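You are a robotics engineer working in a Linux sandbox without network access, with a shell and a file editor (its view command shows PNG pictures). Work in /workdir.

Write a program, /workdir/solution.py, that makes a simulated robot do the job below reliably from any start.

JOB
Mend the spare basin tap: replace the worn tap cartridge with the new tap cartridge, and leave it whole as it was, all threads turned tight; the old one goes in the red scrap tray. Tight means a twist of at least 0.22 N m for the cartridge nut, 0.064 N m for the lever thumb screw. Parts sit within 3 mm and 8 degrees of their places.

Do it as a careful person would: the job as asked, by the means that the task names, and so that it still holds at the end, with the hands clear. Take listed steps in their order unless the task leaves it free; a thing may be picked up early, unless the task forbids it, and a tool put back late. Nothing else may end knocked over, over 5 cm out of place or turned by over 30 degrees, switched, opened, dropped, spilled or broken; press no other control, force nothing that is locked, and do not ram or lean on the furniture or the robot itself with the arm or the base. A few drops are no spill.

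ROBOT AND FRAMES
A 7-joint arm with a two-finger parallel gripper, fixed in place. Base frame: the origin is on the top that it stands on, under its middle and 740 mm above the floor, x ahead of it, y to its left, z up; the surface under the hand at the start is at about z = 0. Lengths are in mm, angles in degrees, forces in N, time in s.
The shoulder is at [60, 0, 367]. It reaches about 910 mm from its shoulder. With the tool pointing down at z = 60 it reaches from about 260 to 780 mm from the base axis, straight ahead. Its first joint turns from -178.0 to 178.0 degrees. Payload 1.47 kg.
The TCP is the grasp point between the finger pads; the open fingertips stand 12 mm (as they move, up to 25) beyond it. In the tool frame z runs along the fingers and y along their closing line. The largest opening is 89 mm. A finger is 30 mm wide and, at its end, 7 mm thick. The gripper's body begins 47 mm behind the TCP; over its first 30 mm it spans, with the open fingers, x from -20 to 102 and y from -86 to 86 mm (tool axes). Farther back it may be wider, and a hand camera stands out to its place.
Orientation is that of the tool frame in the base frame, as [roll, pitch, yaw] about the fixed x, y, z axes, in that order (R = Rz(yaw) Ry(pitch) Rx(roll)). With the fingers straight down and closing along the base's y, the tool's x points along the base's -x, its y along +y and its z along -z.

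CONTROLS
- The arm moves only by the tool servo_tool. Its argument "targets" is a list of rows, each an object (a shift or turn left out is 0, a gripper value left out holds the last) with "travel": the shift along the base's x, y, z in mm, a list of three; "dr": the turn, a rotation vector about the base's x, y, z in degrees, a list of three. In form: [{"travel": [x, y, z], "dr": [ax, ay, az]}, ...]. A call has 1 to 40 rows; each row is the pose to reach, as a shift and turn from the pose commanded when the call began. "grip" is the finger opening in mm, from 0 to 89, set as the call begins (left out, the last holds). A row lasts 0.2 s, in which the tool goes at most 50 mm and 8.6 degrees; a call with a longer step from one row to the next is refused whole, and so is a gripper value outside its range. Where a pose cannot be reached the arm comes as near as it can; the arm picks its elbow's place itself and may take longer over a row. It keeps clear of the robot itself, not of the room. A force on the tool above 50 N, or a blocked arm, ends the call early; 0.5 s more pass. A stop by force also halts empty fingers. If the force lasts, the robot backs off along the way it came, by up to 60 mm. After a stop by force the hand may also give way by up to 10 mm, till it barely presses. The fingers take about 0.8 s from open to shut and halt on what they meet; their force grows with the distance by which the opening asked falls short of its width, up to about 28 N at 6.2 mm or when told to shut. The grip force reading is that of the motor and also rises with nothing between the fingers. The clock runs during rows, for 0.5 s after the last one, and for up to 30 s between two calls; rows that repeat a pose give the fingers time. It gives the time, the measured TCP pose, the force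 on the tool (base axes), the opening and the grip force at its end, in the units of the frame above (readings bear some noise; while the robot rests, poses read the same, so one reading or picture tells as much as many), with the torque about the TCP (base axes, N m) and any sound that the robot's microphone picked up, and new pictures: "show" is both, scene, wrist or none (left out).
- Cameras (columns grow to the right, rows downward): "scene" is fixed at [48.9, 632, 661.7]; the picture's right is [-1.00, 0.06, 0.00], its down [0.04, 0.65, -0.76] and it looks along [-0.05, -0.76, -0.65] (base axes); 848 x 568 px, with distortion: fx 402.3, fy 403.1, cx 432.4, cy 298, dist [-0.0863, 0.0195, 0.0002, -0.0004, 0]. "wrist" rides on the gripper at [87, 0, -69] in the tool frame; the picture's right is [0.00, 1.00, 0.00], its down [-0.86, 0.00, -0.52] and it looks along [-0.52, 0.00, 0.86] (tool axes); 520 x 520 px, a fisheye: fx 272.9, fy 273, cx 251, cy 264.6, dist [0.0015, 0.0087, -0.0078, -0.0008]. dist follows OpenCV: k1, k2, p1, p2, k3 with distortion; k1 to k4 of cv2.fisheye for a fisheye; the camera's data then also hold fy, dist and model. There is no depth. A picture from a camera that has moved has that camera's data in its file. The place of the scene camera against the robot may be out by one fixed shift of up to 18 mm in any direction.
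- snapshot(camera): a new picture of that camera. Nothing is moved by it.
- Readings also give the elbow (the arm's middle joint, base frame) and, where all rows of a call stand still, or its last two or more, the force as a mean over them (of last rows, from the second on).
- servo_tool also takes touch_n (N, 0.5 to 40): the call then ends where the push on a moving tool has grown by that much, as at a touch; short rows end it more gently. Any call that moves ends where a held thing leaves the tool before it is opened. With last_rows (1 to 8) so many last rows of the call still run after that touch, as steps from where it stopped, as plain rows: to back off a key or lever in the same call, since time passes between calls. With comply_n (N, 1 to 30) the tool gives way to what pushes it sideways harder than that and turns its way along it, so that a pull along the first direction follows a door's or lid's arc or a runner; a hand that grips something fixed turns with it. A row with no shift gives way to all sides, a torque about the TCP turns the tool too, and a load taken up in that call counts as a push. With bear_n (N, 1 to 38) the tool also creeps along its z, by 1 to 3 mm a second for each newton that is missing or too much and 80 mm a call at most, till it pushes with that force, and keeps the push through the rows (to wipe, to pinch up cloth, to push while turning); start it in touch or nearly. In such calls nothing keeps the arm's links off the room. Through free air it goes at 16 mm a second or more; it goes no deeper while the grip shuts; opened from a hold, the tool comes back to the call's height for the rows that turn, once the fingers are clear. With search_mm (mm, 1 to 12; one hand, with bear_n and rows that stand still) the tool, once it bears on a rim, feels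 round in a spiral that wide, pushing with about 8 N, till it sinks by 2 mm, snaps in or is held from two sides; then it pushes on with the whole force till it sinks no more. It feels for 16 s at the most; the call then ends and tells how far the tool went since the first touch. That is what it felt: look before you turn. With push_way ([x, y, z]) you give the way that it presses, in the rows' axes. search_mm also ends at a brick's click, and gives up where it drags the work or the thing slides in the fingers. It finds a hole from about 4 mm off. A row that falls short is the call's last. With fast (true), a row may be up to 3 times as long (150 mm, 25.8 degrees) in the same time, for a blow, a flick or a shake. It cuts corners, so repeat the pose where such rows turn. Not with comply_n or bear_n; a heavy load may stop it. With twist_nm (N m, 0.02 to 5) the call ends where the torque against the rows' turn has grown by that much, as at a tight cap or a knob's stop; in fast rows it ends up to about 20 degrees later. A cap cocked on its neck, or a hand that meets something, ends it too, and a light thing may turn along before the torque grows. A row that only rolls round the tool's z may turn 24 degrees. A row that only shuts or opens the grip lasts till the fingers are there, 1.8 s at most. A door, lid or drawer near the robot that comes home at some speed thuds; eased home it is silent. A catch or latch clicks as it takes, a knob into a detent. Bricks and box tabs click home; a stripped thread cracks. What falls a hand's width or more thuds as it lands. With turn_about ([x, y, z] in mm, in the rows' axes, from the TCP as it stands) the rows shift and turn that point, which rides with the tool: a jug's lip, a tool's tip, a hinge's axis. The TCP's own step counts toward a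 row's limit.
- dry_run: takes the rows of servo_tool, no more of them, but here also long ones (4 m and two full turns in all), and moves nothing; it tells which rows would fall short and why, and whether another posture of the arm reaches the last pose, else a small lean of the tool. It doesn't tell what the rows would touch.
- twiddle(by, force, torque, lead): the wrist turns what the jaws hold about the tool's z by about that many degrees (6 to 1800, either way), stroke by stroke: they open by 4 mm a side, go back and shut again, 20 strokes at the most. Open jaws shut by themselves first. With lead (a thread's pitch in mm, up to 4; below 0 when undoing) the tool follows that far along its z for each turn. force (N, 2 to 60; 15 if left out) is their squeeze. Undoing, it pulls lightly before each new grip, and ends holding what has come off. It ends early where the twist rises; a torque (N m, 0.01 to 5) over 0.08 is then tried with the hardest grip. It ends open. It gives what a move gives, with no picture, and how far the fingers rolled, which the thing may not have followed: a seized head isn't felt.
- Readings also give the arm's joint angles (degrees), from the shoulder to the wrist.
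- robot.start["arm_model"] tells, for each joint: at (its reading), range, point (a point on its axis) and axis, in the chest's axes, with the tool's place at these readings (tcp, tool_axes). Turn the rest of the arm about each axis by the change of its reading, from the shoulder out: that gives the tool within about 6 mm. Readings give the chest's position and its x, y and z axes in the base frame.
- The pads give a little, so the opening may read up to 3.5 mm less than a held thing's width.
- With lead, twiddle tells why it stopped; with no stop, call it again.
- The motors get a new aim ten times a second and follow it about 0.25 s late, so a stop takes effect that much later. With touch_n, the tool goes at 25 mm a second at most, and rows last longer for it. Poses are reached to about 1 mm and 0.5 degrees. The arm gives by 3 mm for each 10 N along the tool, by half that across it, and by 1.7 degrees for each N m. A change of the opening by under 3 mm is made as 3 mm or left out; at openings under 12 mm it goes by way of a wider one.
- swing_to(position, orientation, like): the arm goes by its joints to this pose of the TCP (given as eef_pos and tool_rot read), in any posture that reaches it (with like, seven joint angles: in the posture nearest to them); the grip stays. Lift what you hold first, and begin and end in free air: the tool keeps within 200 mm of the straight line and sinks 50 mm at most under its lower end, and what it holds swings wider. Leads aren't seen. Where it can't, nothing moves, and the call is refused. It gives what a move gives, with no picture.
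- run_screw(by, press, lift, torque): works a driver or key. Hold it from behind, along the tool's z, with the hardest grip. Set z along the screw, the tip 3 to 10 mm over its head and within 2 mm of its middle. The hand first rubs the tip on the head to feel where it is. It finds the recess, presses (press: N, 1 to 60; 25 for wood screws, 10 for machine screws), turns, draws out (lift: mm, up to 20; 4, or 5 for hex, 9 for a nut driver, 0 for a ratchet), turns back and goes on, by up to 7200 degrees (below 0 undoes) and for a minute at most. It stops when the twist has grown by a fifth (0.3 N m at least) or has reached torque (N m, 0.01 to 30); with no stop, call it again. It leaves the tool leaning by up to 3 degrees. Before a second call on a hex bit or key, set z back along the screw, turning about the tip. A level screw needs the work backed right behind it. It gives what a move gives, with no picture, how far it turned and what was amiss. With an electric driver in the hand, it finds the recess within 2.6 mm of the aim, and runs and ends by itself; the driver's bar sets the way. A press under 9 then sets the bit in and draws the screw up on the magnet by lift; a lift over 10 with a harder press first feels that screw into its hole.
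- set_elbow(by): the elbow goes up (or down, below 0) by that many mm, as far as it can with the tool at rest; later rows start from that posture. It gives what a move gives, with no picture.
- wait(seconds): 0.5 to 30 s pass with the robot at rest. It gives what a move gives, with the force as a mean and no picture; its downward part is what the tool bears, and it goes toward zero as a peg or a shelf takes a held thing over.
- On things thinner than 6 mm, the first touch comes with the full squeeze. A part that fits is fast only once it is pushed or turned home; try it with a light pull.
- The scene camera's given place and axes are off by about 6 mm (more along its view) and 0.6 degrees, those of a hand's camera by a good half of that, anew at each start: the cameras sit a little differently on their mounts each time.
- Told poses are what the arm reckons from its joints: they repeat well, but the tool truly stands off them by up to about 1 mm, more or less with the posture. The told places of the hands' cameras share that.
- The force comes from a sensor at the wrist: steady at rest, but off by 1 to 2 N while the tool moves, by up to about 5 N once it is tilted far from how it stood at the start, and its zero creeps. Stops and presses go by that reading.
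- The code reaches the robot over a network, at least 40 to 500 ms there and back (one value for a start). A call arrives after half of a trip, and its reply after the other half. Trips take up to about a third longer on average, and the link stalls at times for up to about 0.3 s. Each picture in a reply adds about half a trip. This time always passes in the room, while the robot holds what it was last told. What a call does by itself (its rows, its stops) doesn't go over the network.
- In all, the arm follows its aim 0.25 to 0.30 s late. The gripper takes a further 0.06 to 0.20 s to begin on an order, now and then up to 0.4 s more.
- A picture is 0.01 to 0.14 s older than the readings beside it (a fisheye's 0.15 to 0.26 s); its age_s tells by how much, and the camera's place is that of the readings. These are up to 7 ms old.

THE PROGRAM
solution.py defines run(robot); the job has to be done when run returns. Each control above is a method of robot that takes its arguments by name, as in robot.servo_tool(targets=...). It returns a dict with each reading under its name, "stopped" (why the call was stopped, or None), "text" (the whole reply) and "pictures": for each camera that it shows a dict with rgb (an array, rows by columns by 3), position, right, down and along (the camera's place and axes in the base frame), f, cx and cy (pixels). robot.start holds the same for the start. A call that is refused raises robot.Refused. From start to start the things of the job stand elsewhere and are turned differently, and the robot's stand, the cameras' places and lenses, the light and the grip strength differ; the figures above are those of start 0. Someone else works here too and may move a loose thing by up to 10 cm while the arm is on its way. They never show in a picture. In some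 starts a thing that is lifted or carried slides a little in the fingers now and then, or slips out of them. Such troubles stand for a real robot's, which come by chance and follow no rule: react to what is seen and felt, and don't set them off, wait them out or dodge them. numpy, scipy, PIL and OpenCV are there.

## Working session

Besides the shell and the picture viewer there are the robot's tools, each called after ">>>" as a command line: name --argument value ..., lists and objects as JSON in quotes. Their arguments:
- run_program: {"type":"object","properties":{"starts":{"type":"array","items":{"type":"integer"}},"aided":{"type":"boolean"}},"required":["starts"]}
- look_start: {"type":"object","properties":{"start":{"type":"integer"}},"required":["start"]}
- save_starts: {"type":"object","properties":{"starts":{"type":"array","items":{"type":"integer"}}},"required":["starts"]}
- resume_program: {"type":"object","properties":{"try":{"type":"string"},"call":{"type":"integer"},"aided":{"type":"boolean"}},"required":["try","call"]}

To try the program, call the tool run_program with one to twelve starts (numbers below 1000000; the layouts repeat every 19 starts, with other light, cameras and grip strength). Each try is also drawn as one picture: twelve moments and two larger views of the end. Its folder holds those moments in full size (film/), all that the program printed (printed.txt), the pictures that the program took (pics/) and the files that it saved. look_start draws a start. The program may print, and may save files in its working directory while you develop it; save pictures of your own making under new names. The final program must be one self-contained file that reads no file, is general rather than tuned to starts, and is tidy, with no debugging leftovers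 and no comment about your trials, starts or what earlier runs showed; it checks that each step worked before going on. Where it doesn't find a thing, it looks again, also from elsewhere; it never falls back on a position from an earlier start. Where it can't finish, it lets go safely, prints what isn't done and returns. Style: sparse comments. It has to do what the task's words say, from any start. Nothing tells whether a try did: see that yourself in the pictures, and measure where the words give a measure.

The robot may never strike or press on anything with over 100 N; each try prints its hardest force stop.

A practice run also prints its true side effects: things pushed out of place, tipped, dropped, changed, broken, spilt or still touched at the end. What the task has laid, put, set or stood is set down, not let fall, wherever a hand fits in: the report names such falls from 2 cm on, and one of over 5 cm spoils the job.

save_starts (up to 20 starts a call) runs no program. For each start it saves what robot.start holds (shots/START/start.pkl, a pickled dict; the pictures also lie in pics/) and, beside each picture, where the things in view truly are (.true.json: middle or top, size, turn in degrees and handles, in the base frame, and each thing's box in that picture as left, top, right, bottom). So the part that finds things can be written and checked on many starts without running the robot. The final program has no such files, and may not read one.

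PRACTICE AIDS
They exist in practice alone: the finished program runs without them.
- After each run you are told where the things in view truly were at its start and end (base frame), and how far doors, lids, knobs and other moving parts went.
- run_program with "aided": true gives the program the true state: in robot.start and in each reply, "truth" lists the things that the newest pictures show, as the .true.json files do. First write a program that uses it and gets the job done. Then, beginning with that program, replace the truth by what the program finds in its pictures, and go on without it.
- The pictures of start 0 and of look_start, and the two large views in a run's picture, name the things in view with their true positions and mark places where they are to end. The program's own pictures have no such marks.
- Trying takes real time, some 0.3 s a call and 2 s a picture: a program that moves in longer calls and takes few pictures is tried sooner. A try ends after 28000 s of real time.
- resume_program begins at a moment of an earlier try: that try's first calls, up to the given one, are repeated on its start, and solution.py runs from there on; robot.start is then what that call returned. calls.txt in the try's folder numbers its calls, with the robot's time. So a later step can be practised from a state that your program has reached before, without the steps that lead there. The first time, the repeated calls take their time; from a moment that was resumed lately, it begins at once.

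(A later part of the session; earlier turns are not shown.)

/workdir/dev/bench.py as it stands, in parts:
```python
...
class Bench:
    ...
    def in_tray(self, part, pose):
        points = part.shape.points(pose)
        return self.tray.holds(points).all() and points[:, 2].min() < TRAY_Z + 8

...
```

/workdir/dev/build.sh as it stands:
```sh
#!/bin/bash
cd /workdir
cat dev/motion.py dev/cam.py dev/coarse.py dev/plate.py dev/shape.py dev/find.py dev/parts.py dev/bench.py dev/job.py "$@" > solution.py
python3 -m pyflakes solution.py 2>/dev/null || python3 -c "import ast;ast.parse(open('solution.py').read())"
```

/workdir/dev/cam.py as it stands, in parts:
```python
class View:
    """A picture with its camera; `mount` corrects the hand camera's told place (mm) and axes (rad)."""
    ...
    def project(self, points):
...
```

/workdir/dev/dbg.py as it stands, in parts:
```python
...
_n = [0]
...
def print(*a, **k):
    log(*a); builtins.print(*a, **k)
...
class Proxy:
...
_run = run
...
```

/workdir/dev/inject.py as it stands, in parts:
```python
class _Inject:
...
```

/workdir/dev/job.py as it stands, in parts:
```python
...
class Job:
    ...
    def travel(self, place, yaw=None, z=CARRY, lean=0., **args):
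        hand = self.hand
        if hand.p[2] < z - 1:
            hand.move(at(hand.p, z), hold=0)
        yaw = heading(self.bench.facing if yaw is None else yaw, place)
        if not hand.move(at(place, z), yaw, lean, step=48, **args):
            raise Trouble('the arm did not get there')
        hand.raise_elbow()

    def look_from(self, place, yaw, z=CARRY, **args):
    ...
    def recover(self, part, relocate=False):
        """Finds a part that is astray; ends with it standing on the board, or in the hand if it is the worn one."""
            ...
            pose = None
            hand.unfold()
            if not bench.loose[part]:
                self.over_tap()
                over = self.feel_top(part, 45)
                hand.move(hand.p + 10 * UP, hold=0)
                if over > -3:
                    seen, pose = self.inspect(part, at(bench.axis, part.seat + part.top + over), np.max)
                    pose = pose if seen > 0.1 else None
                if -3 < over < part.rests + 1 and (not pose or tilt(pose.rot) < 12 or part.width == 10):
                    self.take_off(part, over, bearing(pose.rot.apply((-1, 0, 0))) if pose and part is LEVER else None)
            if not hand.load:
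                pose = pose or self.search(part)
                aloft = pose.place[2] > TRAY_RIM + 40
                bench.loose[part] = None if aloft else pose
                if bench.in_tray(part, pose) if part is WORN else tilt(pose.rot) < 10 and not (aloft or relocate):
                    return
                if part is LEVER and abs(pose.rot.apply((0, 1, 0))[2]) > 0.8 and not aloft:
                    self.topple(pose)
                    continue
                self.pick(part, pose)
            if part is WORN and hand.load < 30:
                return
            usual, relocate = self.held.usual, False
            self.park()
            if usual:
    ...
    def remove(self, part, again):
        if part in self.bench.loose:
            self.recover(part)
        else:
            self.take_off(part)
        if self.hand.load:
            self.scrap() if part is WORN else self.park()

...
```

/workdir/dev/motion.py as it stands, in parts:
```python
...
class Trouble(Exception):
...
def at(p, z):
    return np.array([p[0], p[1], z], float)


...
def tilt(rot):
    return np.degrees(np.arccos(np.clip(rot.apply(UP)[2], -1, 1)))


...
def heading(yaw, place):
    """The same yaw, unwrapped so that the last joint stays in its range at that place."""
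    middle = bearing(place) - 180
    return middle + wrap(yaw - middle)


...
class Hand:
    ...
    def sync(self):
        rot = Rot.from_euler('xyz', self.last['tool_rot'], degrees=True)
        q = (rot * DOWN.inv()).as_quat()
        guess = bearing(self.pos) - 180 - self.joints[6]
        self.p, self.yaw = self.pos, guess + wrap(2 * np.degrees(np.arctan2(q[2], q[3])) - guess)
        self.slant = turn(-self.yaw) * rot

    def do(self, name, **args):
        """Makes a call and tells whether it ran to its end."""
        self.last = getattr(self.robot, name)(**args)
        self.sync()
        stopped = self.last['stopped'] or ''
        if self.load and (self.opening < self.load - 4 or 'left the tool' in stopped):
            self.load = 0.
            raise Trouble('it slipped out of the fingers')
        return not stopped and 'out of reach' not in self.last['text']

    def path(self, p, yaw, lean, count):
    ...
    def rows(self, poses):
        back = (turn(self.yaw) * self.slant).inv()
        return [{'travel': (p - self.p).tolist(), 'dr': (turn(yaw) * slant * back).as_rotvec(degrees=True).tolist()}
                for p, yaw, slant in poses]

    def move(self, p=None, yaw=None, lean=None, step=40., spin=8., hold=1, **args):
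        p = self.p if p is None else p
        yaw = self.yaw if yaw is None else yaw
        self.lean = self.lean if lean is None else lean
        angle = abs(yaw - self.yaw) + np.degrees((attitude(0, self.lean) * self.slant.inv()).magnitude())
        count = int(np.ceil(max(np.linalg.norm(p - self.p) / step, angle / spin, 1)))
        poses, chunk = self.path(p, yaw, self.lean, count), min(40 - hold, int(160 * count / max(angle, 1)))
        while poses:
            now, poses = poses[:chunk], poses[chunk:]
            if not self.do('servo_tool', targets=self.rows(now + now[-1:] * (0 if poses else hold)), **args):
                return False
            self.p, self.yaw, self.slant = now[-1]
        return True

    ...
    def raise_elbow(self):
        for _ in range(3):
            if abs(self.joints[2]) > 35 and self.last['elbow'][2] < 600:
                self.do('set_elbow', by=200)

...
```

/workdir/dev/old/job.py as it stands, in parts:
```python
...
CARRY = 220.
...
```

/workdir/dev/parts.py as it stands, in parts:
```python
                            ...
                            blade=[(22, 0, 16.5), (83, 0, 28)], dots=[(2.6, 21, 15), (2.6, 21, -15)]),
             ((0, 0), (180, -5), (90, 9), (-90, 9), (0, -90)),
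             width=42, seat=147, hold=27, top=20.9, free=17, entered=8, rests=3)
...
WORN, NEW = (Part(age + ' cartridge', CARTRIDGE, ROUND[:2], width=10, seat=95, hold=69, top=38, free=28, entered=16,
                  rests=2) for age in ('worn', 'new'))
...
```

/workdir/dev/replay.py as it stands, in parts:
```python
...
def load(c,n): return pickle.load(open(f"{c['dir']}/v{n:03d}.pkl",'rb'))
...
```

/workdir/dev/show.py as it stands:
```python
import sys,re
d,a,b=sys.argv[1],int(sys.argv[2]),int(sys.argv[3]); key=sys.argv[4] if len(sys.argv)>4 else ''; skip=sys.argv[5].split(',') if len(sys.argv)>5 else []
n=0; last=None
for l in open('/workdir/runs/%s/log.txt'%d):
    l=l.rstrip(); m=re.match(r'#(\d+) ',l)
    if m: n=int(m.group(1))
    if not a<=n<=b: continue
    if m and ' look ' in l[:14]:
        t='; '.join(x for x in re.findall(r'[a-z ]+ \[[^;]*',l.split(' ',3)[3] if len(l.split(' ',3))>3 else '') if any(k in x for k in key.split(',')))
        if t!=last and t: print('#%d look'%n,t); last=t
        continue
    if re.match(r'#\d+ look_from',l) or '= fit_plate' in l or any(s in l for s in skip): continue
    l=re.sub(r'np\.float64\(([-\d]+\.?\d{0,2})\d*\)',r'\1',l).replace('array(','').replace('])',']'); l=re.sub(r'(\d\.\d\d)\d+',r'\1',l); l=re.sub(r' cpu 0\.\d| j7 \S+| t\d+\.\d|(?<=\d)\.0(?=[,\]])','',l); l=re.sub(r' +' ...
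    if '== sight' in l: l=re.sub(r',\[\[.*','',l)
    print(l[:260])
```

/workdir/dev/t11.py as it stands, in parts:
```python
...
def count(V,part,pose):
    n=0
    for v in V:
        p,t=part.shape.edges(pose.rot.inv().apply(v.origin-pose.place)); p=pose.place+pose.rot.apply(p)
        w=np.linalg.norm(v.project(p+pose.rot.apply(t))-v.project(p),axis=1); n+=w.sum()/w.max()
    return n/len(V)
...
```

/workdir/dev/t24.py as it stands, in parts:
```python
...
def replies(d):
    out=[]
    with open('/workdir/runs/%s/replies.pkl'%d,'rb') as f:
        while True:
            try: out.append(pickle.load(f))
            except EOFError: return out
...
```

View /workdir/runs/023_start95/film.png

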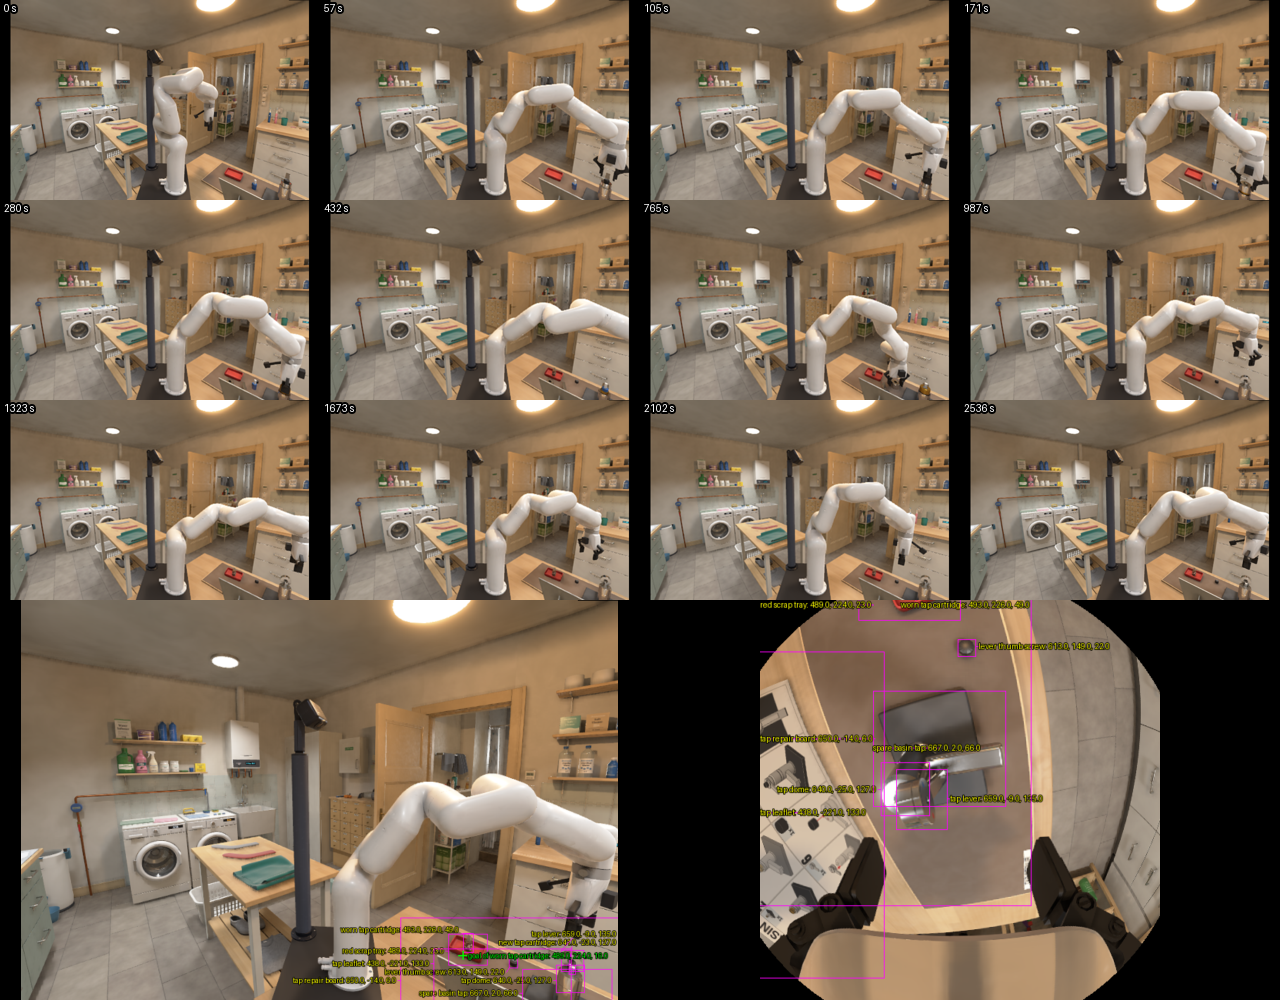

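```bash
cd /workdir && python3 - <<'E'
def sub(f,a,b,n=1):
    s=open('dev/'+f).read(); assert s.count(a)==n,(f,a,s.count(a)); open('dev/'+f,'w').write(s.replace(a,b))
sub('motion.py',"""    def do(self, name, **args):
        \"\"\"Makes a call and tells whether it ran to its end.\"\"\"
        self.last = getattr(self.robot, name)(**args)
        self.sync()
        stopped = self.last['stopped'] or ''
""","""    def do(self, name, goal=None, **args):
        \"\"\"Makes a call and tells whether it ran to its end.\"\"\"
        self.last = getattr(self.robot, name)(**args)
        self.sync()
        stopped = self.last['stopped'] or ''
        done = not stopped and 'out of reach' not in self.last['text']
        if done and goal:
            self.p, self.yaw, self.slant = goal
""")
sub('motion.py',"""        return not stopped and 'out of reach' not in self.last['text']
""","""        return done
""")
sub('motion.py',"""            if not self.do('servo_tool', targets=self.rows(now + now[-1:] * (0 if poses else hold)), **args):
                return False
            self.p, self.yaw, self.slant = now[-1]
""","""            if not self.do('servo_tool', now[-1], targets=self.rows(now + now[-1:] * (0 if poses else hold)), **args):
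                return False
""")
sub('job.py',"""        if not hand.move(at(place, z), yaw, lean, step=48, **args):
            raise Trouble('the arm did not get there')
        hand.raise_elbow()
""","""        for _ in range(2):
            if hand.move(at(place, z), yaw, lean, step=48, **args) and np.linalg.norm(hand.pos - hand.p) < 3:
                return hand.raise_elbow()
            hand.sync()
        raise Trouble('the arm did not get there')
""")
sub('parts.py',"(0, -90))","(0, -90), (0, 88))")
sub('job.py',"""                if bench.in_tray(part, pose) if part is WORN else tilt(pose.rot) < 10 and not (aloft or relocate):
                    return
""","""                if (bench.in_tray(part, pose) if part is WORN else tilt(pose.rot) < 10) and not (aloft or relocate):
                    return
""")
sub('job.py',"""        if part in self.bench.loose:
            self.recover(part)
""","""        if part in self.bench.loose:
            self.recover(part, part is WORN and again < 3)
""")
E
cat > dev/again.py <<'E'


_RUN, _N = '/workdir/runs/@RUN@', @N@
_rec = []
with open(_RUN + '/replies.pkl', 'rb') as _f:
    while len(_rec) < _N: _rec.append(pickle.load(_f))
class _Replay:
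    def __init__(self, robot):
        self.robot, self.Refused, self.start, self.n = robot, robot.Refused, pickle.load(open(_RUN + '/start.pkl', 'rb')), 0
    def __getattr__(self, name):
        def call(**args):
            if self.n >= _N: return getattr(self.robot, name)(**args)
            was, _, r = _rec[self.n]; self.n += 1
            assert was == name, (self.n, was, name)
            if name == 'snapshot': r = dict(r, pictures={'wrist': pickle.load(open(_RUN + '/v%03d.pkl' % self.n, 'rb'))['pic']})
            if self.n == _N: _Inject.most = 0
            return r
        return call
def run(robot):
    try:
        _run(Proxy(_Replay(robot)))
    except Exception:
        print(traceback.format_exc())
E
cat > dev/mkagain.sh <<'E'
#!/bin/bash
cd /workdir; sed "s/@RUN@/$1/;s/@N@/$2/" dev/again.py > /tmp/again.py; dev/build.sh dev/dbg.py dev/inject.py /tmp/again.py
E
chmod +x dev/mkagain.sh; dev/mkagain.sh 023_start95 396; sed -n '394,399p' runs/023_start95/calls.txt | cut -c1-200
```

```text
394 817.8 s snapshot
395 819.8 s servo_tool
396 821.2 s servo_tool
397 822.5 s servo_tool
398 824.1 s servo_tool
399 825.3 s servo_tool
```

```bash
cd /workdir && python3 - <<'E'
def sub(f,a,b,n=1):
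    s=open('dev/'+f).read(); assert s.count(a)==n,(f,a,s.count(a)); open('dev/'+f,'w').write(s.replace(a,b))
sub('job.py',"""            if hand.move(at(place, z), yaw, lean, step=48, **args) and np.linalg.norm(hand.pos - hand.p) < 3:
""","""            if not hand.move(at(place, z), yaw, lean, step=48, **args):
                break
            if np.linalg.norm(hand.pos - hand.p) < 3:
""")
E
dev/mkagain.sh 023_start95 396
```

```text
(no output)
```

>>> resume_program --try "023_start95" --call 396 --aided true

```text
start 95: the program ran to its end; ended at 2573 s after 297 calls; force stops 0; side effects: none; picture: runs/024_start95/film.png
truly, at the start (base frame, mm): new tap cartridge middle [566.0, 101.0, 45.0], turned -155.0 degrees; tap dome middle [640.0, -25.0, 127.0], turned 135.0 degrees; tap lever middle [663.0, -2.0, 162.0], turned 135.0 degrees; lever thumb screw middle [640.0, -25.0, 172.0], turned 135.0 degrees; red scrap tray inside top [489.0, 223.0, 16.0], turned -38.0 degrees; red scrap tray middle [489.0, 223.0, 23.0], turned -38.0 degrees
truly, at the end (base frame, mm): new tap cartridge middle [641.0, -23.0, 127.0], turned 135.0 degrees; tap dome middle [640.0, -24.0, 127.0], turned 106.0 degrees; tap lever middle [659.0, -9.0, 135.0], turned 136.0 degrees; lever thumb screw middle [613.0, 150.0, 22.0], turned 83.0 degrees; worn tap cartridge middle [493.0, 227.0, 49.0], turned 135.0 degrees; red scrap tray inside top [489.0, 224.0, 16.0], turned -38.0 degrees; spare basin tap middle [667.0, 3.0, 66.0], turned 135.0 degrees; tap repair board middle [650.0, -14.0, 6.0], turned 135.0 degrees; red scrap tray middle [489.0, 224.0, 23.0], turned -38.0 degrees; tap leaflet middle [438.0, -221.0, 133.0], turned 138.0 degrees
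TROUBLE remove ['dome', 0] it slipped out of the fingers call 100
DROP dome call 273
TROUBLE fit ['dome', 0] it slipped out of the fingers call 275
DROP dome call 298
TROUBLE fit ['dome', 1] it slipped out of the fingers call 300
DROP lever call 394
TROUBLE fit ['lever', 0] it slipped out of the fingers call 396
TROUBLE fit ['lever', 1] it is not in sight call 456
TROUBLE fit ['lever', 2] it is not in sight call 515
TROUBLE fit ['lever', 3] it is not in sight call 574
TROUBLE fit ['lever', 4] it is not in sight call 633
TROUBLE fit ['lever', 5] it is not in sight call 692
Not done: fit the lever (it is not in sight); fit the thumb screw
```

```bash
cd /workdir; python3 dev/show.py 024_start95 396 412 "lever,dome" "dry_run,find_plate" | cut -c1-200 | head -24; python3 - <<'E'
import pickle,cv2,numpy as np,glob
exec(open('/workdir/dev/replay.py').read())
ims=[]
for f in sorted(glob.glob('runs/024_start95/v4[01]*.pkl'))[:4]:
    v=pickle.load(open(f,'rb')); V=View(v['pic'],v['mount']); c=V.project(np.array([652,-14,140.])).astype(int)
    im=np.pad(np.asarray(v['pic']['rgb'],np.uint8),((100,100),(100,100),(0,0)))[c[1]:c[1]+200,c[0]:c[0]+200]
    ims.append(cv2.resize(im,None,fx=2.4,fy=2.4,interpolation=cv2.INTER_CUBIC)); print(f,v['p'],v['truth'].get('tap lever'))
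cv2.imwrite('pics/a95.png',np.vstack([np.hstack(ims[:2]),np.hstack(ims[2:])])[...,::-1])
E
```

```text
#396 lower_on<fit {'grip': 0} p[643.4,-26.3,211.2] r[179.4,-0.6,44.7] F[3.2,-0.7,6.8] M[-0.05,0.43,0] op11.2/19.9
TROUBLE fit ['lever',0] it slipped out of the fingers call 396
#397 release<withdraw {'grip': 29.2} p[643.5,-27.1,210.6] r[179.2,-0.6,44.6] F[2.5,1,0.1] M[-0.14,0.38,0.01] op28.7/0.0
#398 withdraw p[639.6,-24,249.9] r[179.8,0.2,45.1] F[2.7,1.2,0.4] M[-0.18,0.41,0.01] op28.7/0.1
#399 travel<over_tap<recover p[639.3,-24.4,219.7] r[179.9,0.2,45.1] F[2.9,0.3,0.1] M[-0.06,0.44,0.01] op28.7/0.0
#400 look  dome [640,-24,127] y106 t0;  lever [658,-7,135] y139 t88
 == over_tap [] ([639.78,-23.97,0. ],44.93)
#401 feel_top<recover<fit p[640.2,-24.4,238] r[179.8,0.1,45.1] F[2.4,0.5,0.2] M[-0.07,0.36,0] op28.7/0.0
#402 feel_top<recover<fit {'grip': 20} p[640.4,-24.4,238.3] r[179.8,0.1,45.1] F[2.4,0.8,0.1] M[-0.12,0.36,0.01] op20.1/0.1
#403 touch<feel_top<recover {'touch_n': 2.5} p[640.6,-24.7,208.2] r[179.8,0.1,45.1] F[2.6,1.1,1.3] M[-0.2,0.34,0] op20.1/0.6 stopped in row 17: touch
 == feel_top ['lever'] 15.09
#404 recover<fit p[640.1,-24.4,217.9] r[-179.8,-0.2,45.1] F[2.7,0.7,0.2] M[-0.1,0.39,0.01] op20.1/0.0
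#408 look  dome [640,-24,127] y106 t0;  lever [659,-8,134] y135 t88
 = fit_pose (9,'[645.49 -17.95 164.9 ] tilt 87 axis 43 x 0.2')
 = quality 0.07
 = fit_pose (1,'[635.38 -20.52 138.63] tilt 65 axis -41 x 60.2')
 = quality 0.07
 == inspect ['lever'] (0.07,'[645.49 -17.95 164.9 ] tilt 87 axis 43 x 0.2') cpu 37.8
runs/024_start95/v400.pkl [639.3 -24.4 219.7] {'name': 'tap lever', 'centre': [658.0, -7.0, 135.0], 'size': [42.0, 105.0, 30.0], 'yaw': 139.0, 'tilt': 88, 'foot_top_z': [80.0, 189.0]}
runs/024_start95/v408.pkl [638.9 -23.5 253. ] {'name': 'tap lever', 'centre': [659.0, -8.0, 134.0], 'size': [42.0, 105.0, 30.0], 'yaw': 135.0, 'tilt': 88, 'foot_top_z': [81.0, 188.0]}
runs/024_start95/v410.pkl [639.1 -23.3 253. ] {'name': 'tap lever', 'centre': [659.0, -8.0, 134.0], 'size': [42.0, 105.0, 30.0], 'yaw': 135.0, 'tilt': 88, 'foot_top_z': [81.0, 188.0]}
runs/024_start95/v412.pkl [639.2 -23.9 252.9] {'name': 'tap lever', 'centre': [659.0, -8.0, 134.0], 'size': [42.0, 105.0, 30.0], 'yaw': 135.0, 'tilt': 88, 'foot_top_z': [81.0, 188.0]}
```

View /workdir/pics/a95.png

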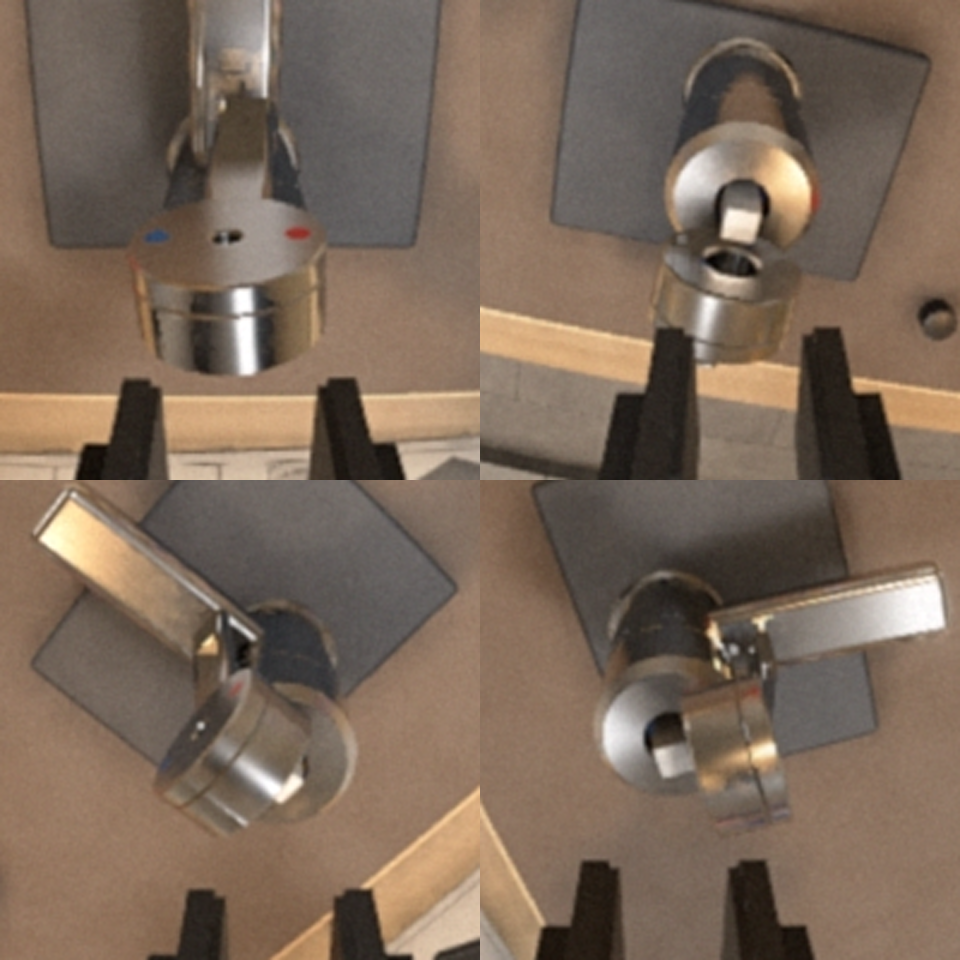

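```bash
cd /workdir && python3 - <<'E'
def sub(f,a,b,n=1):
    s=open('dev/'+f).read(); assert s.count(a)==n,(f,a,s.count(a)); open('dev/'+f,'w').write(s.replace(a,b))
sub('job.py',"""                    pose = pose if seen > 0.1 else None
""","""                    pose = pose if seen > (0.1 if over < part.rests + 1 else 0.05) else None
""")
E
cat >> dev/again.py <<'E'
_search = Job.search
def _once(self, part):
    try: return _search(self, part)
    except Trouble: raise RuntimeError('not in sight')
Job.search = _once
E
dev/mkagain.sh 023_start95 396
```

```text
(no output)
```

>>> resume_program --try "023_start95" --call 396 --aided true

```text
start 95: the program ran to its end; ended at 1208 s after 119 calls; force stops 0; side effects: none; picture: runs/025_start95/film.png
truly, at the start (base frame, mm): new tap cartridge middle [566.0, 101.0, 45.0], turned -155.0 degrees; tap dome middle [640.0, -25.0, 127.0], turned 135.0 degrees; tap lever middle [663.0, -2.0, 162.0], turned 135.0 degrees; lever thumb screw middle [640.0, -25.0, 172.0], turned 135.0 degrees; red scrap tray inside top [489.0, 223.0, 16.0], turned -38.0 degrees; red scrap tray middle [489.0, 223.0, 23.0], turned -38.0 degrees
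truly, at the end (base frame, mm): tap dome middle [640.0, -24.0, 127.0], turned 106.0 degrees; tap lever middle [662.0, -1.0, 162.0], turned 137.0 degrees; lever thumb screw middle [640.0, -24.0, 172.0], turned 88.0 degrees; worn tap cartridge middle [493.0, 227.0, 49.0], turned 135.0 degrees; red scrap tray inside top [489.0, 224.0, 16.0], turned -38.0 degrees; spare basin tap middle [667.0, 3.0, 66.0], turned 135.0 degrees; tap repair board middle [650.0, -14.0, 6.0], turned 135.0 degrees; tap leaflet middle [438.0, -221.0, 133.0], turned 138.0 degrees; red scrap tray middle [489.0, 224.0, 23.0], turned -38.0 degrees
TROUBLE remove ['dome', 0] it slipped out of the fingers call 100
DROP dome call 273
TROUBLE fit ['dome', 0] it slipped out of the fingers call 275
DROP dome call 298
TROUBLE fit ['dome', 1] it slipped out of the fingers call 300
DROP lever call 394
TROUBLE fit ['lever', 0] it slipped out of the fingers call 396
The tap is mended.
```

```bash
cd /workdir; dev/mkagain.sh 023_start89 174
```

```text
(no output)
```

>>> resume_program --try "023_start89" --call 174 --aided true

```text
start 89: the program ran to its end; ended at 298 s after 0 calls; force stops 0; side effects: wt worn was dropped, not set down; picture: runs/026_start89/film.png
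truly, at the start (base frame, mm): new tap cartridge middle [537.0, 181.0, 45.0], turned 180.0 degrees; tap dome middle [640.0, 46.0, 127.0], turned 135.0 degrees; tap lever middle [663.0, 69.0, 162.0], turned 135.0 degrees; lever thumb screw middle [640.0, 46.0, 172.0], turned 135.0 degrees; red scrap tray inside top [389.0, 248.0, 16.0], turned 135.0 degrees; tap leaflet middle [403.0, -167.0, 133.0], turned 126.0 degrees; spare basin tap middle [667.0, 73.0, 66.0], turned 135.0 degrees
truly, at the end (base frame, mm): new tap cartridge middle [537.0, 181.0, 45.0], turned 180.0 degrees; cartridge nut middle [540.0, 264.0, 25.0], turned 75.0 degrees; tap dome middle [506.0, 117.0, 32.0], turned 135.0 degrees; tap lever middle [725.0, -76.0, 27.0], turned 135.0 degrees; lever thumb screw middle [598.0, 207.0, 22.0], turned 74.0 degrees; worn tap cartridge middle [392.0, 250.0, 49.0], turned 135.0 degrees; red scrap tray inside top [389.0, 247.0, 16.0], turned 135.0 degrees; red scrap tray middle [389.0, 247.0, 23.0], turned 135.0 degrees; spare basin tap middle [667.0, 73.0, 66.0], turned 135.0 degrees; tap repair board middle [651.0, 57.0, 6.0], turned 135.0 degrees; tap leaflet middle [403.0, -167.0, 133.0], turned 126.0 degrees
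TROUBLE remove ['thumb screw', 0] the arm did not get there call 73
Traceback (most recent call last):
  File "solution.py", line 1322, in attend
    return step(*args, again)
  File "solution.py", line 1400, in wrapped
    r = fn(self, *a, **k)
  File "solution.py", line 1281, in remove
    self.scrap() if part is WORN else self.park()
                                      ~~~~~~~~~^^
  File "solution.py", line 1035, in park
    self.travel(place, yaw, z, lean)
    ~~~~~~~~~~~^^^^^^^^^^^^^^^^^^^^^
  File "solution.py", line 777, in travel
    raise Trouble('the arm did not get there')
<run_path>.Trouble: the arm did not get there

During handling of the above exception, another exception occurred:

Traceback (most recent call last):
  File "solution.py", line 1481, in run
    _run(Proxy(_Replay(robot)))
    ~~~~^^^^^^^^^^^^^^^^^^^^^^^
  File "solution.py", line 1336, in run
    reason = job.attend(*step)
  File "solution.py", line 1325, in attend
    self.withdraw()
    ~~~~~~~~~~~~~^^
  File "solution.py", line 1307, in withdraw
    self.park()
    ~~~~~~~~~^^
  File "solution.py", line 1035, in park
    self.travel(place, yaw, z, lean)
    ~~~~~~~~~~~^^^^^^^^^^^^^^^^^^^^^
  File "solution.py", line 772, in travel
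    if not hand.move(at(place, z), yaw, lean, step=48, **args):
           ~~~~~~~~~^^^^^^^^^^^^^^^^^^^^^^^^^^^^^^^^^^^^^^^^^^
  File "solution.py", line 136, in move
    if not self.do('servo_tool', now[-1], targets=self.rows(now + now[-1:] * (0 if poses else hold)), **args):
           ~~~~~~~^^^^^^^^^^^^^^^^^^^^^^^^^^^^^^^^^^^^^^^^^^^^^^^^^^^^^^^^^^^^^^^^^^^^^^^^^^^^^^^^^^^^^^^^^^^
  File "solution.py", line 106, in do
    self.last = getattr(self.robot, name)(**args)
                ~~~~~~~~~~~~~~~~~~~~~~~~~^^^^^^^^
  File "solution.py", line 1386, in <lambda>
    return lambda **args: self.call(name, **args)
                          ~~~~~~~~~^^^^^^^^^^^^^^
  File "solution.py", line 1444, in _call
    return self.send(name, **args)
           ~~~~~~~~~^^^^^^^^^^^^^^
  File "solution.py", line 1370, in send
    r = getattr(self.robot, name)(**args)
  File "solution.py", line 1474, in call
    assert was == name, (self.n, was, name)
           ^^^^^^^^^^^
AssertionError: (78, 'snapshot', 'servo_tool')
```

```bash
cd /workdir; echo "-- recorded"; python3 dev/show.py 023_start89 66 78 "screw" "dry_run,find_plate,quality" | cut -c1-220; echo "-- replayed"; python3 dev/show.py 026_start89 66 78 "screw" "dry_run,find_plate,quality" | cut -c1-220; grep -n "centre_on_tap \[\|locate_tap \[" runs/023_start89/log.txt runs/026_start89/log.txt | cut -c1-330
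```

```text
-- recorded
#66 clasp<unscrew<take_off {'grip': 0} p[640,44.7,197.4] r[179.5,0.1,-136.3] F[-3.7,2.2,1.3] M[0.06,0.06,0.02] op21.8/27.2
#67 unscrew<take_off<remove {'fast': True,'twist_nm': 0.2} p[640.5,45.2,197.7] r[179.7,0.2,3.8] F[-0.7,3.8,-0.3] M[0.06,0,-0.01] op21.8/27.9
#68 unscrew<take_off<remove {'fast': True,'twist_nm': 0.2} p[639.9,45,197.7] r[179.6,0.1,143.9] F[-3.4,2.8,0.9] M[0.07,0.06,0.01] op21.8/27.5
#69 comes_away<unscrew<take_off {'touch_n': 3} p[641.2,42.4,205.3] r[179.6,0.4,143.6] F[0,-0.1,-0.7] M[0.02,0,0] op21.8/27.7
#70 lift<take_off<remove {'touch_n': 14} p[641.4,42.1,225.4] r[179.6,0.4,143.6] F[0.1,-0.1,-0.5] M[0.02,0,0.01] op21.8/28.0
#71 lift<take_off<remove p[641.2,42.2,225.1] r[179.6,0.4,143.6] F[0,-0.2,-0.4] M[0.03,-0.01,0] op21.8/27.4
 == free_places ['thumb screw'] [([597.12,209.74,45. ],225.15),([507.31,87.94,45. ],195.15)]
#72 travel<park<remove p[597.8,206.8,219.7] r[179.7,0.2,45] F[-0.2,-0.4,-0.4] M[0.06,-0.03,0.02] op21.8/28.2
#73 put_down<park<remove p[598.9,207.4,105.3] r[179.6,0.2,45] F[-0.6,-0.6,-0.3] M[0.08,-0.1,0.01] op21.8/28.4
#74 touch<put_down<park {'touch_n': 3} p[598.4,207.3,60.9] r[179.6,0.2,45] F[-0.2,-0.3,-0.3] M[0.04,-0.04,0.01] op21.8/27.9
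#75 touch<put_down<park {'touch_n': 2} p[598.9,207,45] r[179.6,0.2,45] F[0.1,-0.1,0.4] M[0.02,-0.02,0.01] op21.8/27.6 stopped in row 9: touch
#76 release<put_down<park {'grip': 39.8} p[598.8,206.9,44.9] r[179.6,0.2,45] F[0,-0.3,-0.1] M[0.04,-0.02,0] op39.8/0.2
#77 put_down<park<remove p[598.3,207.1,100.4] r[179.9,-0.2,45] F[0,-0.2,-0.3] M[0.02,0,0.01] op39.8/0.0
 == put_down [] [598.9 207. 12. ] tilt 0 axis 113 x 45.2
#78 look  screw [598,207,22] y74 t0
 == sight ['thumb screw'] ('[597.7 207.35 12. ] tilt 0 axis 113 x 45.2',[]
 == remove ['thumb screw'] None
-- replayed
#66 clasp<unscrew<take_off {'grip': 0} p[640,44.7,197.4] r[179.5,0.1,-136.3] F[-3.7,2.2,1.3] M[0.06,0.06,0.02] op21.8/27.2
#67 unscrew<take_off<remove {'fast': True,'twist_nm': 0.2} p[640.5,45.2,197.7] r[179.7,0.2,3.8] F[-0.7,3.8,-0.3] M[0.06,0,-0.01] op21.8/27.9
#68 unscrew<take_off<remove {'fast': True,'twist_nm': 0.2} p[639.9,45,197.7] r[179.6,0.1,143.9] F[-3.4,2.8,0.9] M[0.07,0.06,0.01] op21.8/27.5
#69 comes_away<unscrew<take_off {'touch_n': 3} p[641.2,42.4,205.3] r[179.6,0.4,143.6] F[0,-0.1,-0.7] M[0.02,0,0] op21.8/27.7
#70 lift<take_off<remove {'touch_n': 14} p[641.4,42.1,225.4] r[179.6,0.4,143.6] F[0.1,-0.1,-0.5] M[0.02,0,0.01] op21.8/28.0
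#71 lift<take_off<remove p[641.2,42.2,225.1] r[179.6,0.4,143.6] F[0,-0.2,-0.4] M[0.03,-0.01,0] op21.8/27.4
 == free_places ['thumb screw'] [([597.12,209.74,45. ],225.15),([507.31,87.94,45. ],195.15)]
#72 travel<park<remove p[597.8,206.8,219.7] r[179.7,0.2,45] F[-0.2,-0.4,-0.4] M[0.06,-0.03,0.02] op21.8/28.2
#73 travel<park<remove p[598.9,207.4,105.3] r[179.6,0.2,45] F[-0.6,-0.6,-0.3] M[0.08,-0.1,0.01] op21.8/28.4
TROUBLE remove ['thumb screw',0] the arm did not get there call 73
#74 park<withdraw p[598.4,207.3,60.9] r[179.6,0.2,45] F[-0.2,-0.3,-0.3] M[0.04,-0.04,0.01] op21.8/27.9
 == free_places ['thumb screw'] [([597.12,209.74,45. ],225.15),([507.31,87.94,45. ],195.15)]
#75 travel<park<withdraw p[598.9,207,45] r[179.6,0.2,45] F[0.1,-0.1,0.4] M[0.02,-0.02,0.01] op21.8/27.6 stopped in row 9: touch
#76 park<withdraw p[598.8,206.9,44.9] r[179.6,0.2,45] F[0,-0.3,-0.1] M[0.04,-0.02,0] op39.8/0.2
 == free_places ['thumb screw'] [([597.12,209.74,45. ],225.15),([507.31,87.94,45. ],195.15)]
#77 travel<park<withdraw p[598.3,207.1,100.4] r[179.9,-0.2,45] F[0,-0.2,-0.3] M[0.02,0,0.01] op39.8/0.0
Traceback (most recent call last):
 File "solution.py",line 1322,in attend
 return step(*args,again)
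 File "solution.py",line 1400,in wrapped
 r = fn(self,*a,**k)
 File "solution.py",line 1281,in remove
 self.scrap() if part is WORN else self.park()
 ~~~~~~~~~^^
 File "solution.py",line 1035,in park
 self.travel(place,yaw,z,lean)
 ~~~~~~~~~~~^^^^^^^^^^^^^^^^^^^^^
 File "solution.py",line 777,in travel
 raise Trouble('the arm did not get there')
<run_path>.Trouble: the arm did not get there

During handling of the above exception,another exception occurred:

Traceback (most recent call last):
 File "solution.py",line 1481,in run
 _run(Proxy(_Replay(robot)))
 ~~~~^^^^^^^^^^^^^^^^^^^^^^^
 File "solution.py",line 1336,in run
 reason = job.attend(*step)
 File "solution.py",line 1325,in attend
 self.withdraw()
 ~~~~~~~~~~~~~^^
 File "solution.py",line 1307,in withdraw
 self.park()
 ~~~~~~~~~^^
 File "solution.py",line 1035,in park
 self.travel(place,yaw,z,lean)
 ~~~~~~~~~~~^^^^^^^^^^^^^^^^^^^^^
 File "solution.py",line 772,in travel
 if not hand.move(at(place,z),yaw,lean,step=48,**args):
 ~~~~~~~~~^^^^^^^^^^^^^^^^^^^^^^^^^^^^^^^^^^^^^^^^^^
 File "solution.py",line 136,in move
 if not self.do('servo_tool',now[-1],targets=self.rows(now + now[-1:] * (0 if poses else hold)),**args):
 ~~~~~~~^^^^^^^^^^^^^^^^^^^^^^^^^^^^^^^^^^^^^^^^^^^^^^^^^^^^^^^^^^^^^^^^^^^^^^^^^^^^^^^^^^^^^^^^^^^
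 File "solution.py",line 106,in do
 self.last = getattr(self.robot,name)(**args)
 ~~~~~~~~~~~~~~~~~~~~~~~~~^^^^^^^^
 File "solution.py",line 1386,in <lambda>
 return lambda **args: self.call(name,**args)
 ~~~~~~~~~^^^^^^^^^^^^^^
 File "solution.py",line 1444,in _call
 return self.send(name,**args)
 ~~~~~~~~~^^^^^^^^^^^^^^
 File "solution.py",line 1370,in send
 r = getattr(self.robot,name)(**args)
 File "solution.py",line 1474,in call
 assert was == name,(self.n,was,name)
 ^^^^^^^^^^^
AssertionError: (78,'snapshot','servo_tool')

runs/023_start89/log.txt:23:   == locate_tap [] (array([639.01,  45.22,   0.  ]), np.float64(45.14715187059182), array([ 3.78,  2.26, -3.72]), array([-0.07,  0.47,  0.02]), Slab(middle=array([395.69, 243.  ,   0.  ]), yaw=136.00000381469727, half=(55.0, 45.0)), '[538.51 179.05  12.  ] tilt 0 axis 0 x 0.0') cpu 3.8
runs/023_start89/log.txt:39:   == centre_on_tap [] (array([639.9,  45. ,   0. ]), array([ 1.05, -0.03,  0.  ]), np.float64(-0.09999999999999432)) cpu 0.2
runs/026_start89/log.txt:23:   == locate_tap [] (array([639.01,  45.22,   0.  ]), np.float64(45.14715187059182), array([ 3.78,  2.26, -3.72]), array([-0.07,  0.47,  0.02]), Slab(middle=array([395.69, 243.  ,   0.  ]), yaw=136.00000381469727, half=(55.0, 45.0)), '[538.51 179.05  12.  ] tilt 0 axis 0 x 0.0') cpu 2.6
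runs/026_start89/log.txt:39:   == centre_on_tap [] (array([639.9,  45. ,   0. ]), array([ 1.05, -0.03,  0.  ]), np.float64(-0.09999999999999432)) cpu 0.1
```

```bash
cd /workdir && sed -n 78,125p dev/motion.py; sed -n 20,36p dev/job.py
```

```text
def within_reach(place, z):
    radius = np.hypot(*place[:2])
    return at(place * np.clip(radius, 310, 745 - 0.4 * (z - 220)) / radius, z)


class Hand:
    """Moves the tool to absolute poses, keeping track of the pose last commanded."""

    def __init__(self, robot):
        self.robot, self.last = robot, robot.start
        self.lean = self.rise = self.load = 0.
        self.sync()

    pos = property(lambda self: np.array(self.last['eef_pos'], float) - self.rise * UP)
    opening = property(lambda self: self.last['opening'])
    twist = property(lambda self: self.last['moment'][2])
    joints = property(lambda self: self.last['joint angles'])

    def sync(self):
        rot = Rot.from_euler('xyz', self.last['tool_rot'], degrees=True)
        q = (rot * DOWN.inv()).as_quat()
        guess = bearing(self.pos) - 180 - self.joints[6]
        self.p, self.yaw = self.pos, guess + wrap(2 * np.degrees(np.arctan2(q[2], q[3])) - guess)
        self.slant = turn(-self.yaw) * rot

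    def do(self, name, goal=None, **args):
        """Makes a call and tells whether it ran to its end."""
        self.last = getattr(self.robot, name)(**args)
        self.sync()
        stopped = self.last['stopped'] or ''
        done = not stopped and 'out of reach' not in self.last['text']
        if done and goal:
            self.p, self.yaw, self.slant = goal
        if self.load and (self.opening < self.load - 4 or 'left the tool' in stopped):
            self.load = 0.
            raise Trouble('it slipped out of the fingers')
        return done

    def path(self, p, yaw, lean, count):
        tip = (attitude(0, lean) * self.slant.inv()).as_rotvec()
        return [(self.p + f * (p - self.p), self.yaw + f * (yaw - self.yaw), Rot.from_rotvec(f * tip) * self.slant)
                for f in np.arange(1, count + 1) / count]

    def rows(self, poses):
        back = (turn(self.yaw) * self.slant).inv()
        return [{'travel': (p - self.p).tolist(), 'dr': (turn(yaw) * slant * back).as_rotvec(degrees=True).tolist()}
                for p, yaw, slant in poses]

    def travel(self, place, yaw=None, z=CARRY, lean=0., **args):
        hand = self.hand
        if hand.p[2] < z - 1:
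            hand.move(at(hand.p, z), hold=0)
        yaw = heading(self.bench.facing if yaw is None else yaw, place)
        for _ in range(2):
            if not hand.move(at(place, z), yaw, lean, step=48, **args):
                break
            if np.linalg.norm(hand.pos - hand.p) < 3:
                return hand.raise_elbow()
            hand.sync()
        raise Trouble('the arm did not get there')

    def look_from(self, place, yaw, z=CARRY, **args):
        place = within_reach(place, z)
        if self.hand.p[2] < CARRY - 1:
```

```bash
cd /workdir && python3 - <<'E'
def sub(f,a,b,n=1):
    s=open('dev/'+f).read(); assert s.count(a)==n,(f,a,s.count(a)); open('dev/'+f,'w').write(s.replace(a,b))
sub('job.py',"""            if not hand.move(at(place, z), yaw, lean, step=48, **args):
                break
            if np.linalg.norm(hand.pos - hand.p) < 3:
                return hand.raise_elbow()
            hand.sync()
        raise Trouble('the arm did not get there')
""","""            if not hand.move(at(place, z), yaw, lean, step=48, **args):
                raise Trouble('the arm did not get there')
            if np.linalg.norm(hand.pos - hand.p) < 2:
                break
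            hand.sync()
        hand.raise_elbow()
""")
E
cat >> dev/again.py <<'E'
_travel = Job.travel
def _old_travel(self, place, yaw=None, z=CARRY, lean=0., **args):
    if _n[0] >= _N: return _travel(self, place, yaw, z, lean, **args)
    hand = self.hand
    if hand.p[2] < z - 1: hand.move(at(hand.p, z), hold=0)
    if not hand.move(at(place, z), heading(self.bench.facing if yaw is None else yaw, place), lean, step=48, **args): raise Trouble('no')
    hand.raise_elbow()
Job.travel = _old_travel
E
dev/mkagain.sh 023_start89 174
```

```text
(no output)
```

>>> resume_program --try "023_start89" --call 174 --aided true

```text
start 89: the program ran to its end; ended at 889 s after 215 calls; force stops 0; side effects: wt worn was dropped, not set down; picture: runs/027_start89/film.png
truly, at the start (base frame, mm): new tap cartridge middle [537.0, 181.0, 45.0], turned 180.0 degrees; tap dome middle [640.0, 46.0, 127.0], turned 135.0 degrees; tap lever middle [663.0, 69.0, 162.0], turned 135.0 degrees; lever thumb screw middle [640.0, 46.0, 172.0], turned 135.0 degrees; red scrap tray inside top [389.0, 248.0, 16.0], turned 135.0 degrees; tap leaflet middle [403.0, -167.0, 133.0], turned 126.0 degrees; spare basin tap middle [667.0, 73.0, 66.0], turned 135.0 degrees
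truly, at the end (base frame, mm): tap dome middle [640.0, 46.0, 127.0], turned 135.0 degrees; tap lever middle [663.0, 69.0, 162.0], turned 135.0 degrees; lever thumb screw middle [640.0, 46.0, 172.0], turned 80.0 degrees; worn tap cartridge middle [393.0, 251.0, 49.0], turned 135.0 degrees; red scrap tray inside top [389.0, 247.0, 16.0], turned 135.0 degrees; spare basin tap middle [667.0, 73.0, 66.0], turned 135.0 degrees; tap repair board middle [651.0, 57.0, 6.0], turned 135.0 degrees; tap leaflet middle [403.0, -167.0, 133.0], turned 126.0 degrees; red scrap tray middle [389.0, 247.0, 23.0], turned 135.0 degrees
DROP worn cartridge call 172
TROUBLE remove ['worn cartridge', 0] it slipped out of the fingers call 174
The tap is mended.
```

```bash
cd /workdir; ls; ls dev; ls runs | tail -30; wc -l dev/*.py; cat dev/build.sh
```

```text
dev
pics
runs
shots
solution.py
start0
a1.py
again.py
base.py
bench.py
build.sh
cam.py
cases.pkl
coarse.py
crop.py
dbg.py
ds.py
e1.py
e10.py
e2.py
e3.py
e4.py
e5.py
e6.py
e7.py
e8.py
e9.py
find.py
inject.py
job.py
mkagain.sh
mont.py
motion.py
old
parts.py
plate.py
pv.py
replay.py
shape.py
show.py
stats.py
t1.py
t10.py
t11.py
t12.py
t13.py
t14.py
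t15.py
t16.py
t17.py
t18.py
t19.py
t2.py
t20.py
t21.py
t22.py
t23.py
t24.py
t25.py
t26.py
t3.py
t4.py
t5.py
t6.py
t7.py
t8.py
t9.py
x1.py
x2.py
x3.py
021_start76
021_start77
021_start78
021_start79
021_start80
021_start81
021_start82
021_start83
021_start84
021_start85
022_start64
022_start65
022_start81
022_start85
023_start86
023_start87
023_start88
023_start89
023_start90
023_start91
023_start92
023_start93
023_start94
023_start95
023_start96
023_start97
024_start95
025_start95
026_start89
027_start89
    56 dev/a1.py
    36 dev/again.py
    41 dev/base.py
   168 dev/bench.py
    53 dev/cam.py
    59 dev/coarse.py
    16 dev/crop.py
    87 dev/dbg.py
    26 dev/ds.py
    12 dev/e1.py
    21 dev/e10.py
    14 dev/e2.py
    21 dev/e3.py
    12 dev/e4.py
    25 dev/e5.py
    21 dev/e6.py
    26 dev/e7.py
    27 dev/e8.py
    16 dev/e9.py
    64 dev/find.py
    32 dev/inject.py
   596 dev/job.py
     9 dev/mont.py
   185 dev/motion.py
    66 dev/parts.py
    41 dev/plate.py
     4 dev/pv.py
    46 dev/replay.py
   109 dev/shape.py
    15 dev/show.py
    13 dev/stats.py
    13 dev/t1.py
    22 dev/t10.py
    29 dev/t11.py
    24 dev/t12.py
    16 dev/t13.py
    21 dev/t14.py
    17 dev/t15.py
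     7 dev/t16.py
    15 dev/t17.py
    11 dev/t18.py
    12 dev/t19.py
    11 dev/t2.py
    25 dev/t20.py
    11 dev/t21.py
    33 dev/t22.py
     9 dev/t23.py
    16 dev/t24.py
    10 dev/t25.py
    25 dev/t26.py
    29 dev/t3.py
    22 dev/t4.py
    18 dev/t5.py
    15 dev/t6.py
    31 dev/t7.py
    19 dev/t8.py
    26 dev/t9.py
    49 dev/x1.py
    75 dev/x2.py
    10 dev/x3.py
  2538 total
#!/bin/bash
cd /workdir
cat dev/motion.py dev/cam.py dev/coarse.py dev/plate.py dev/shape.py dev/find.py dev/parts.py dev/bench.py dev/job.py "$@" > solution.py
python3 -m pyflakes solution.py 2>/dev/null || python3 -c "import ast;ast.parse(open('solution.py').read())"
```

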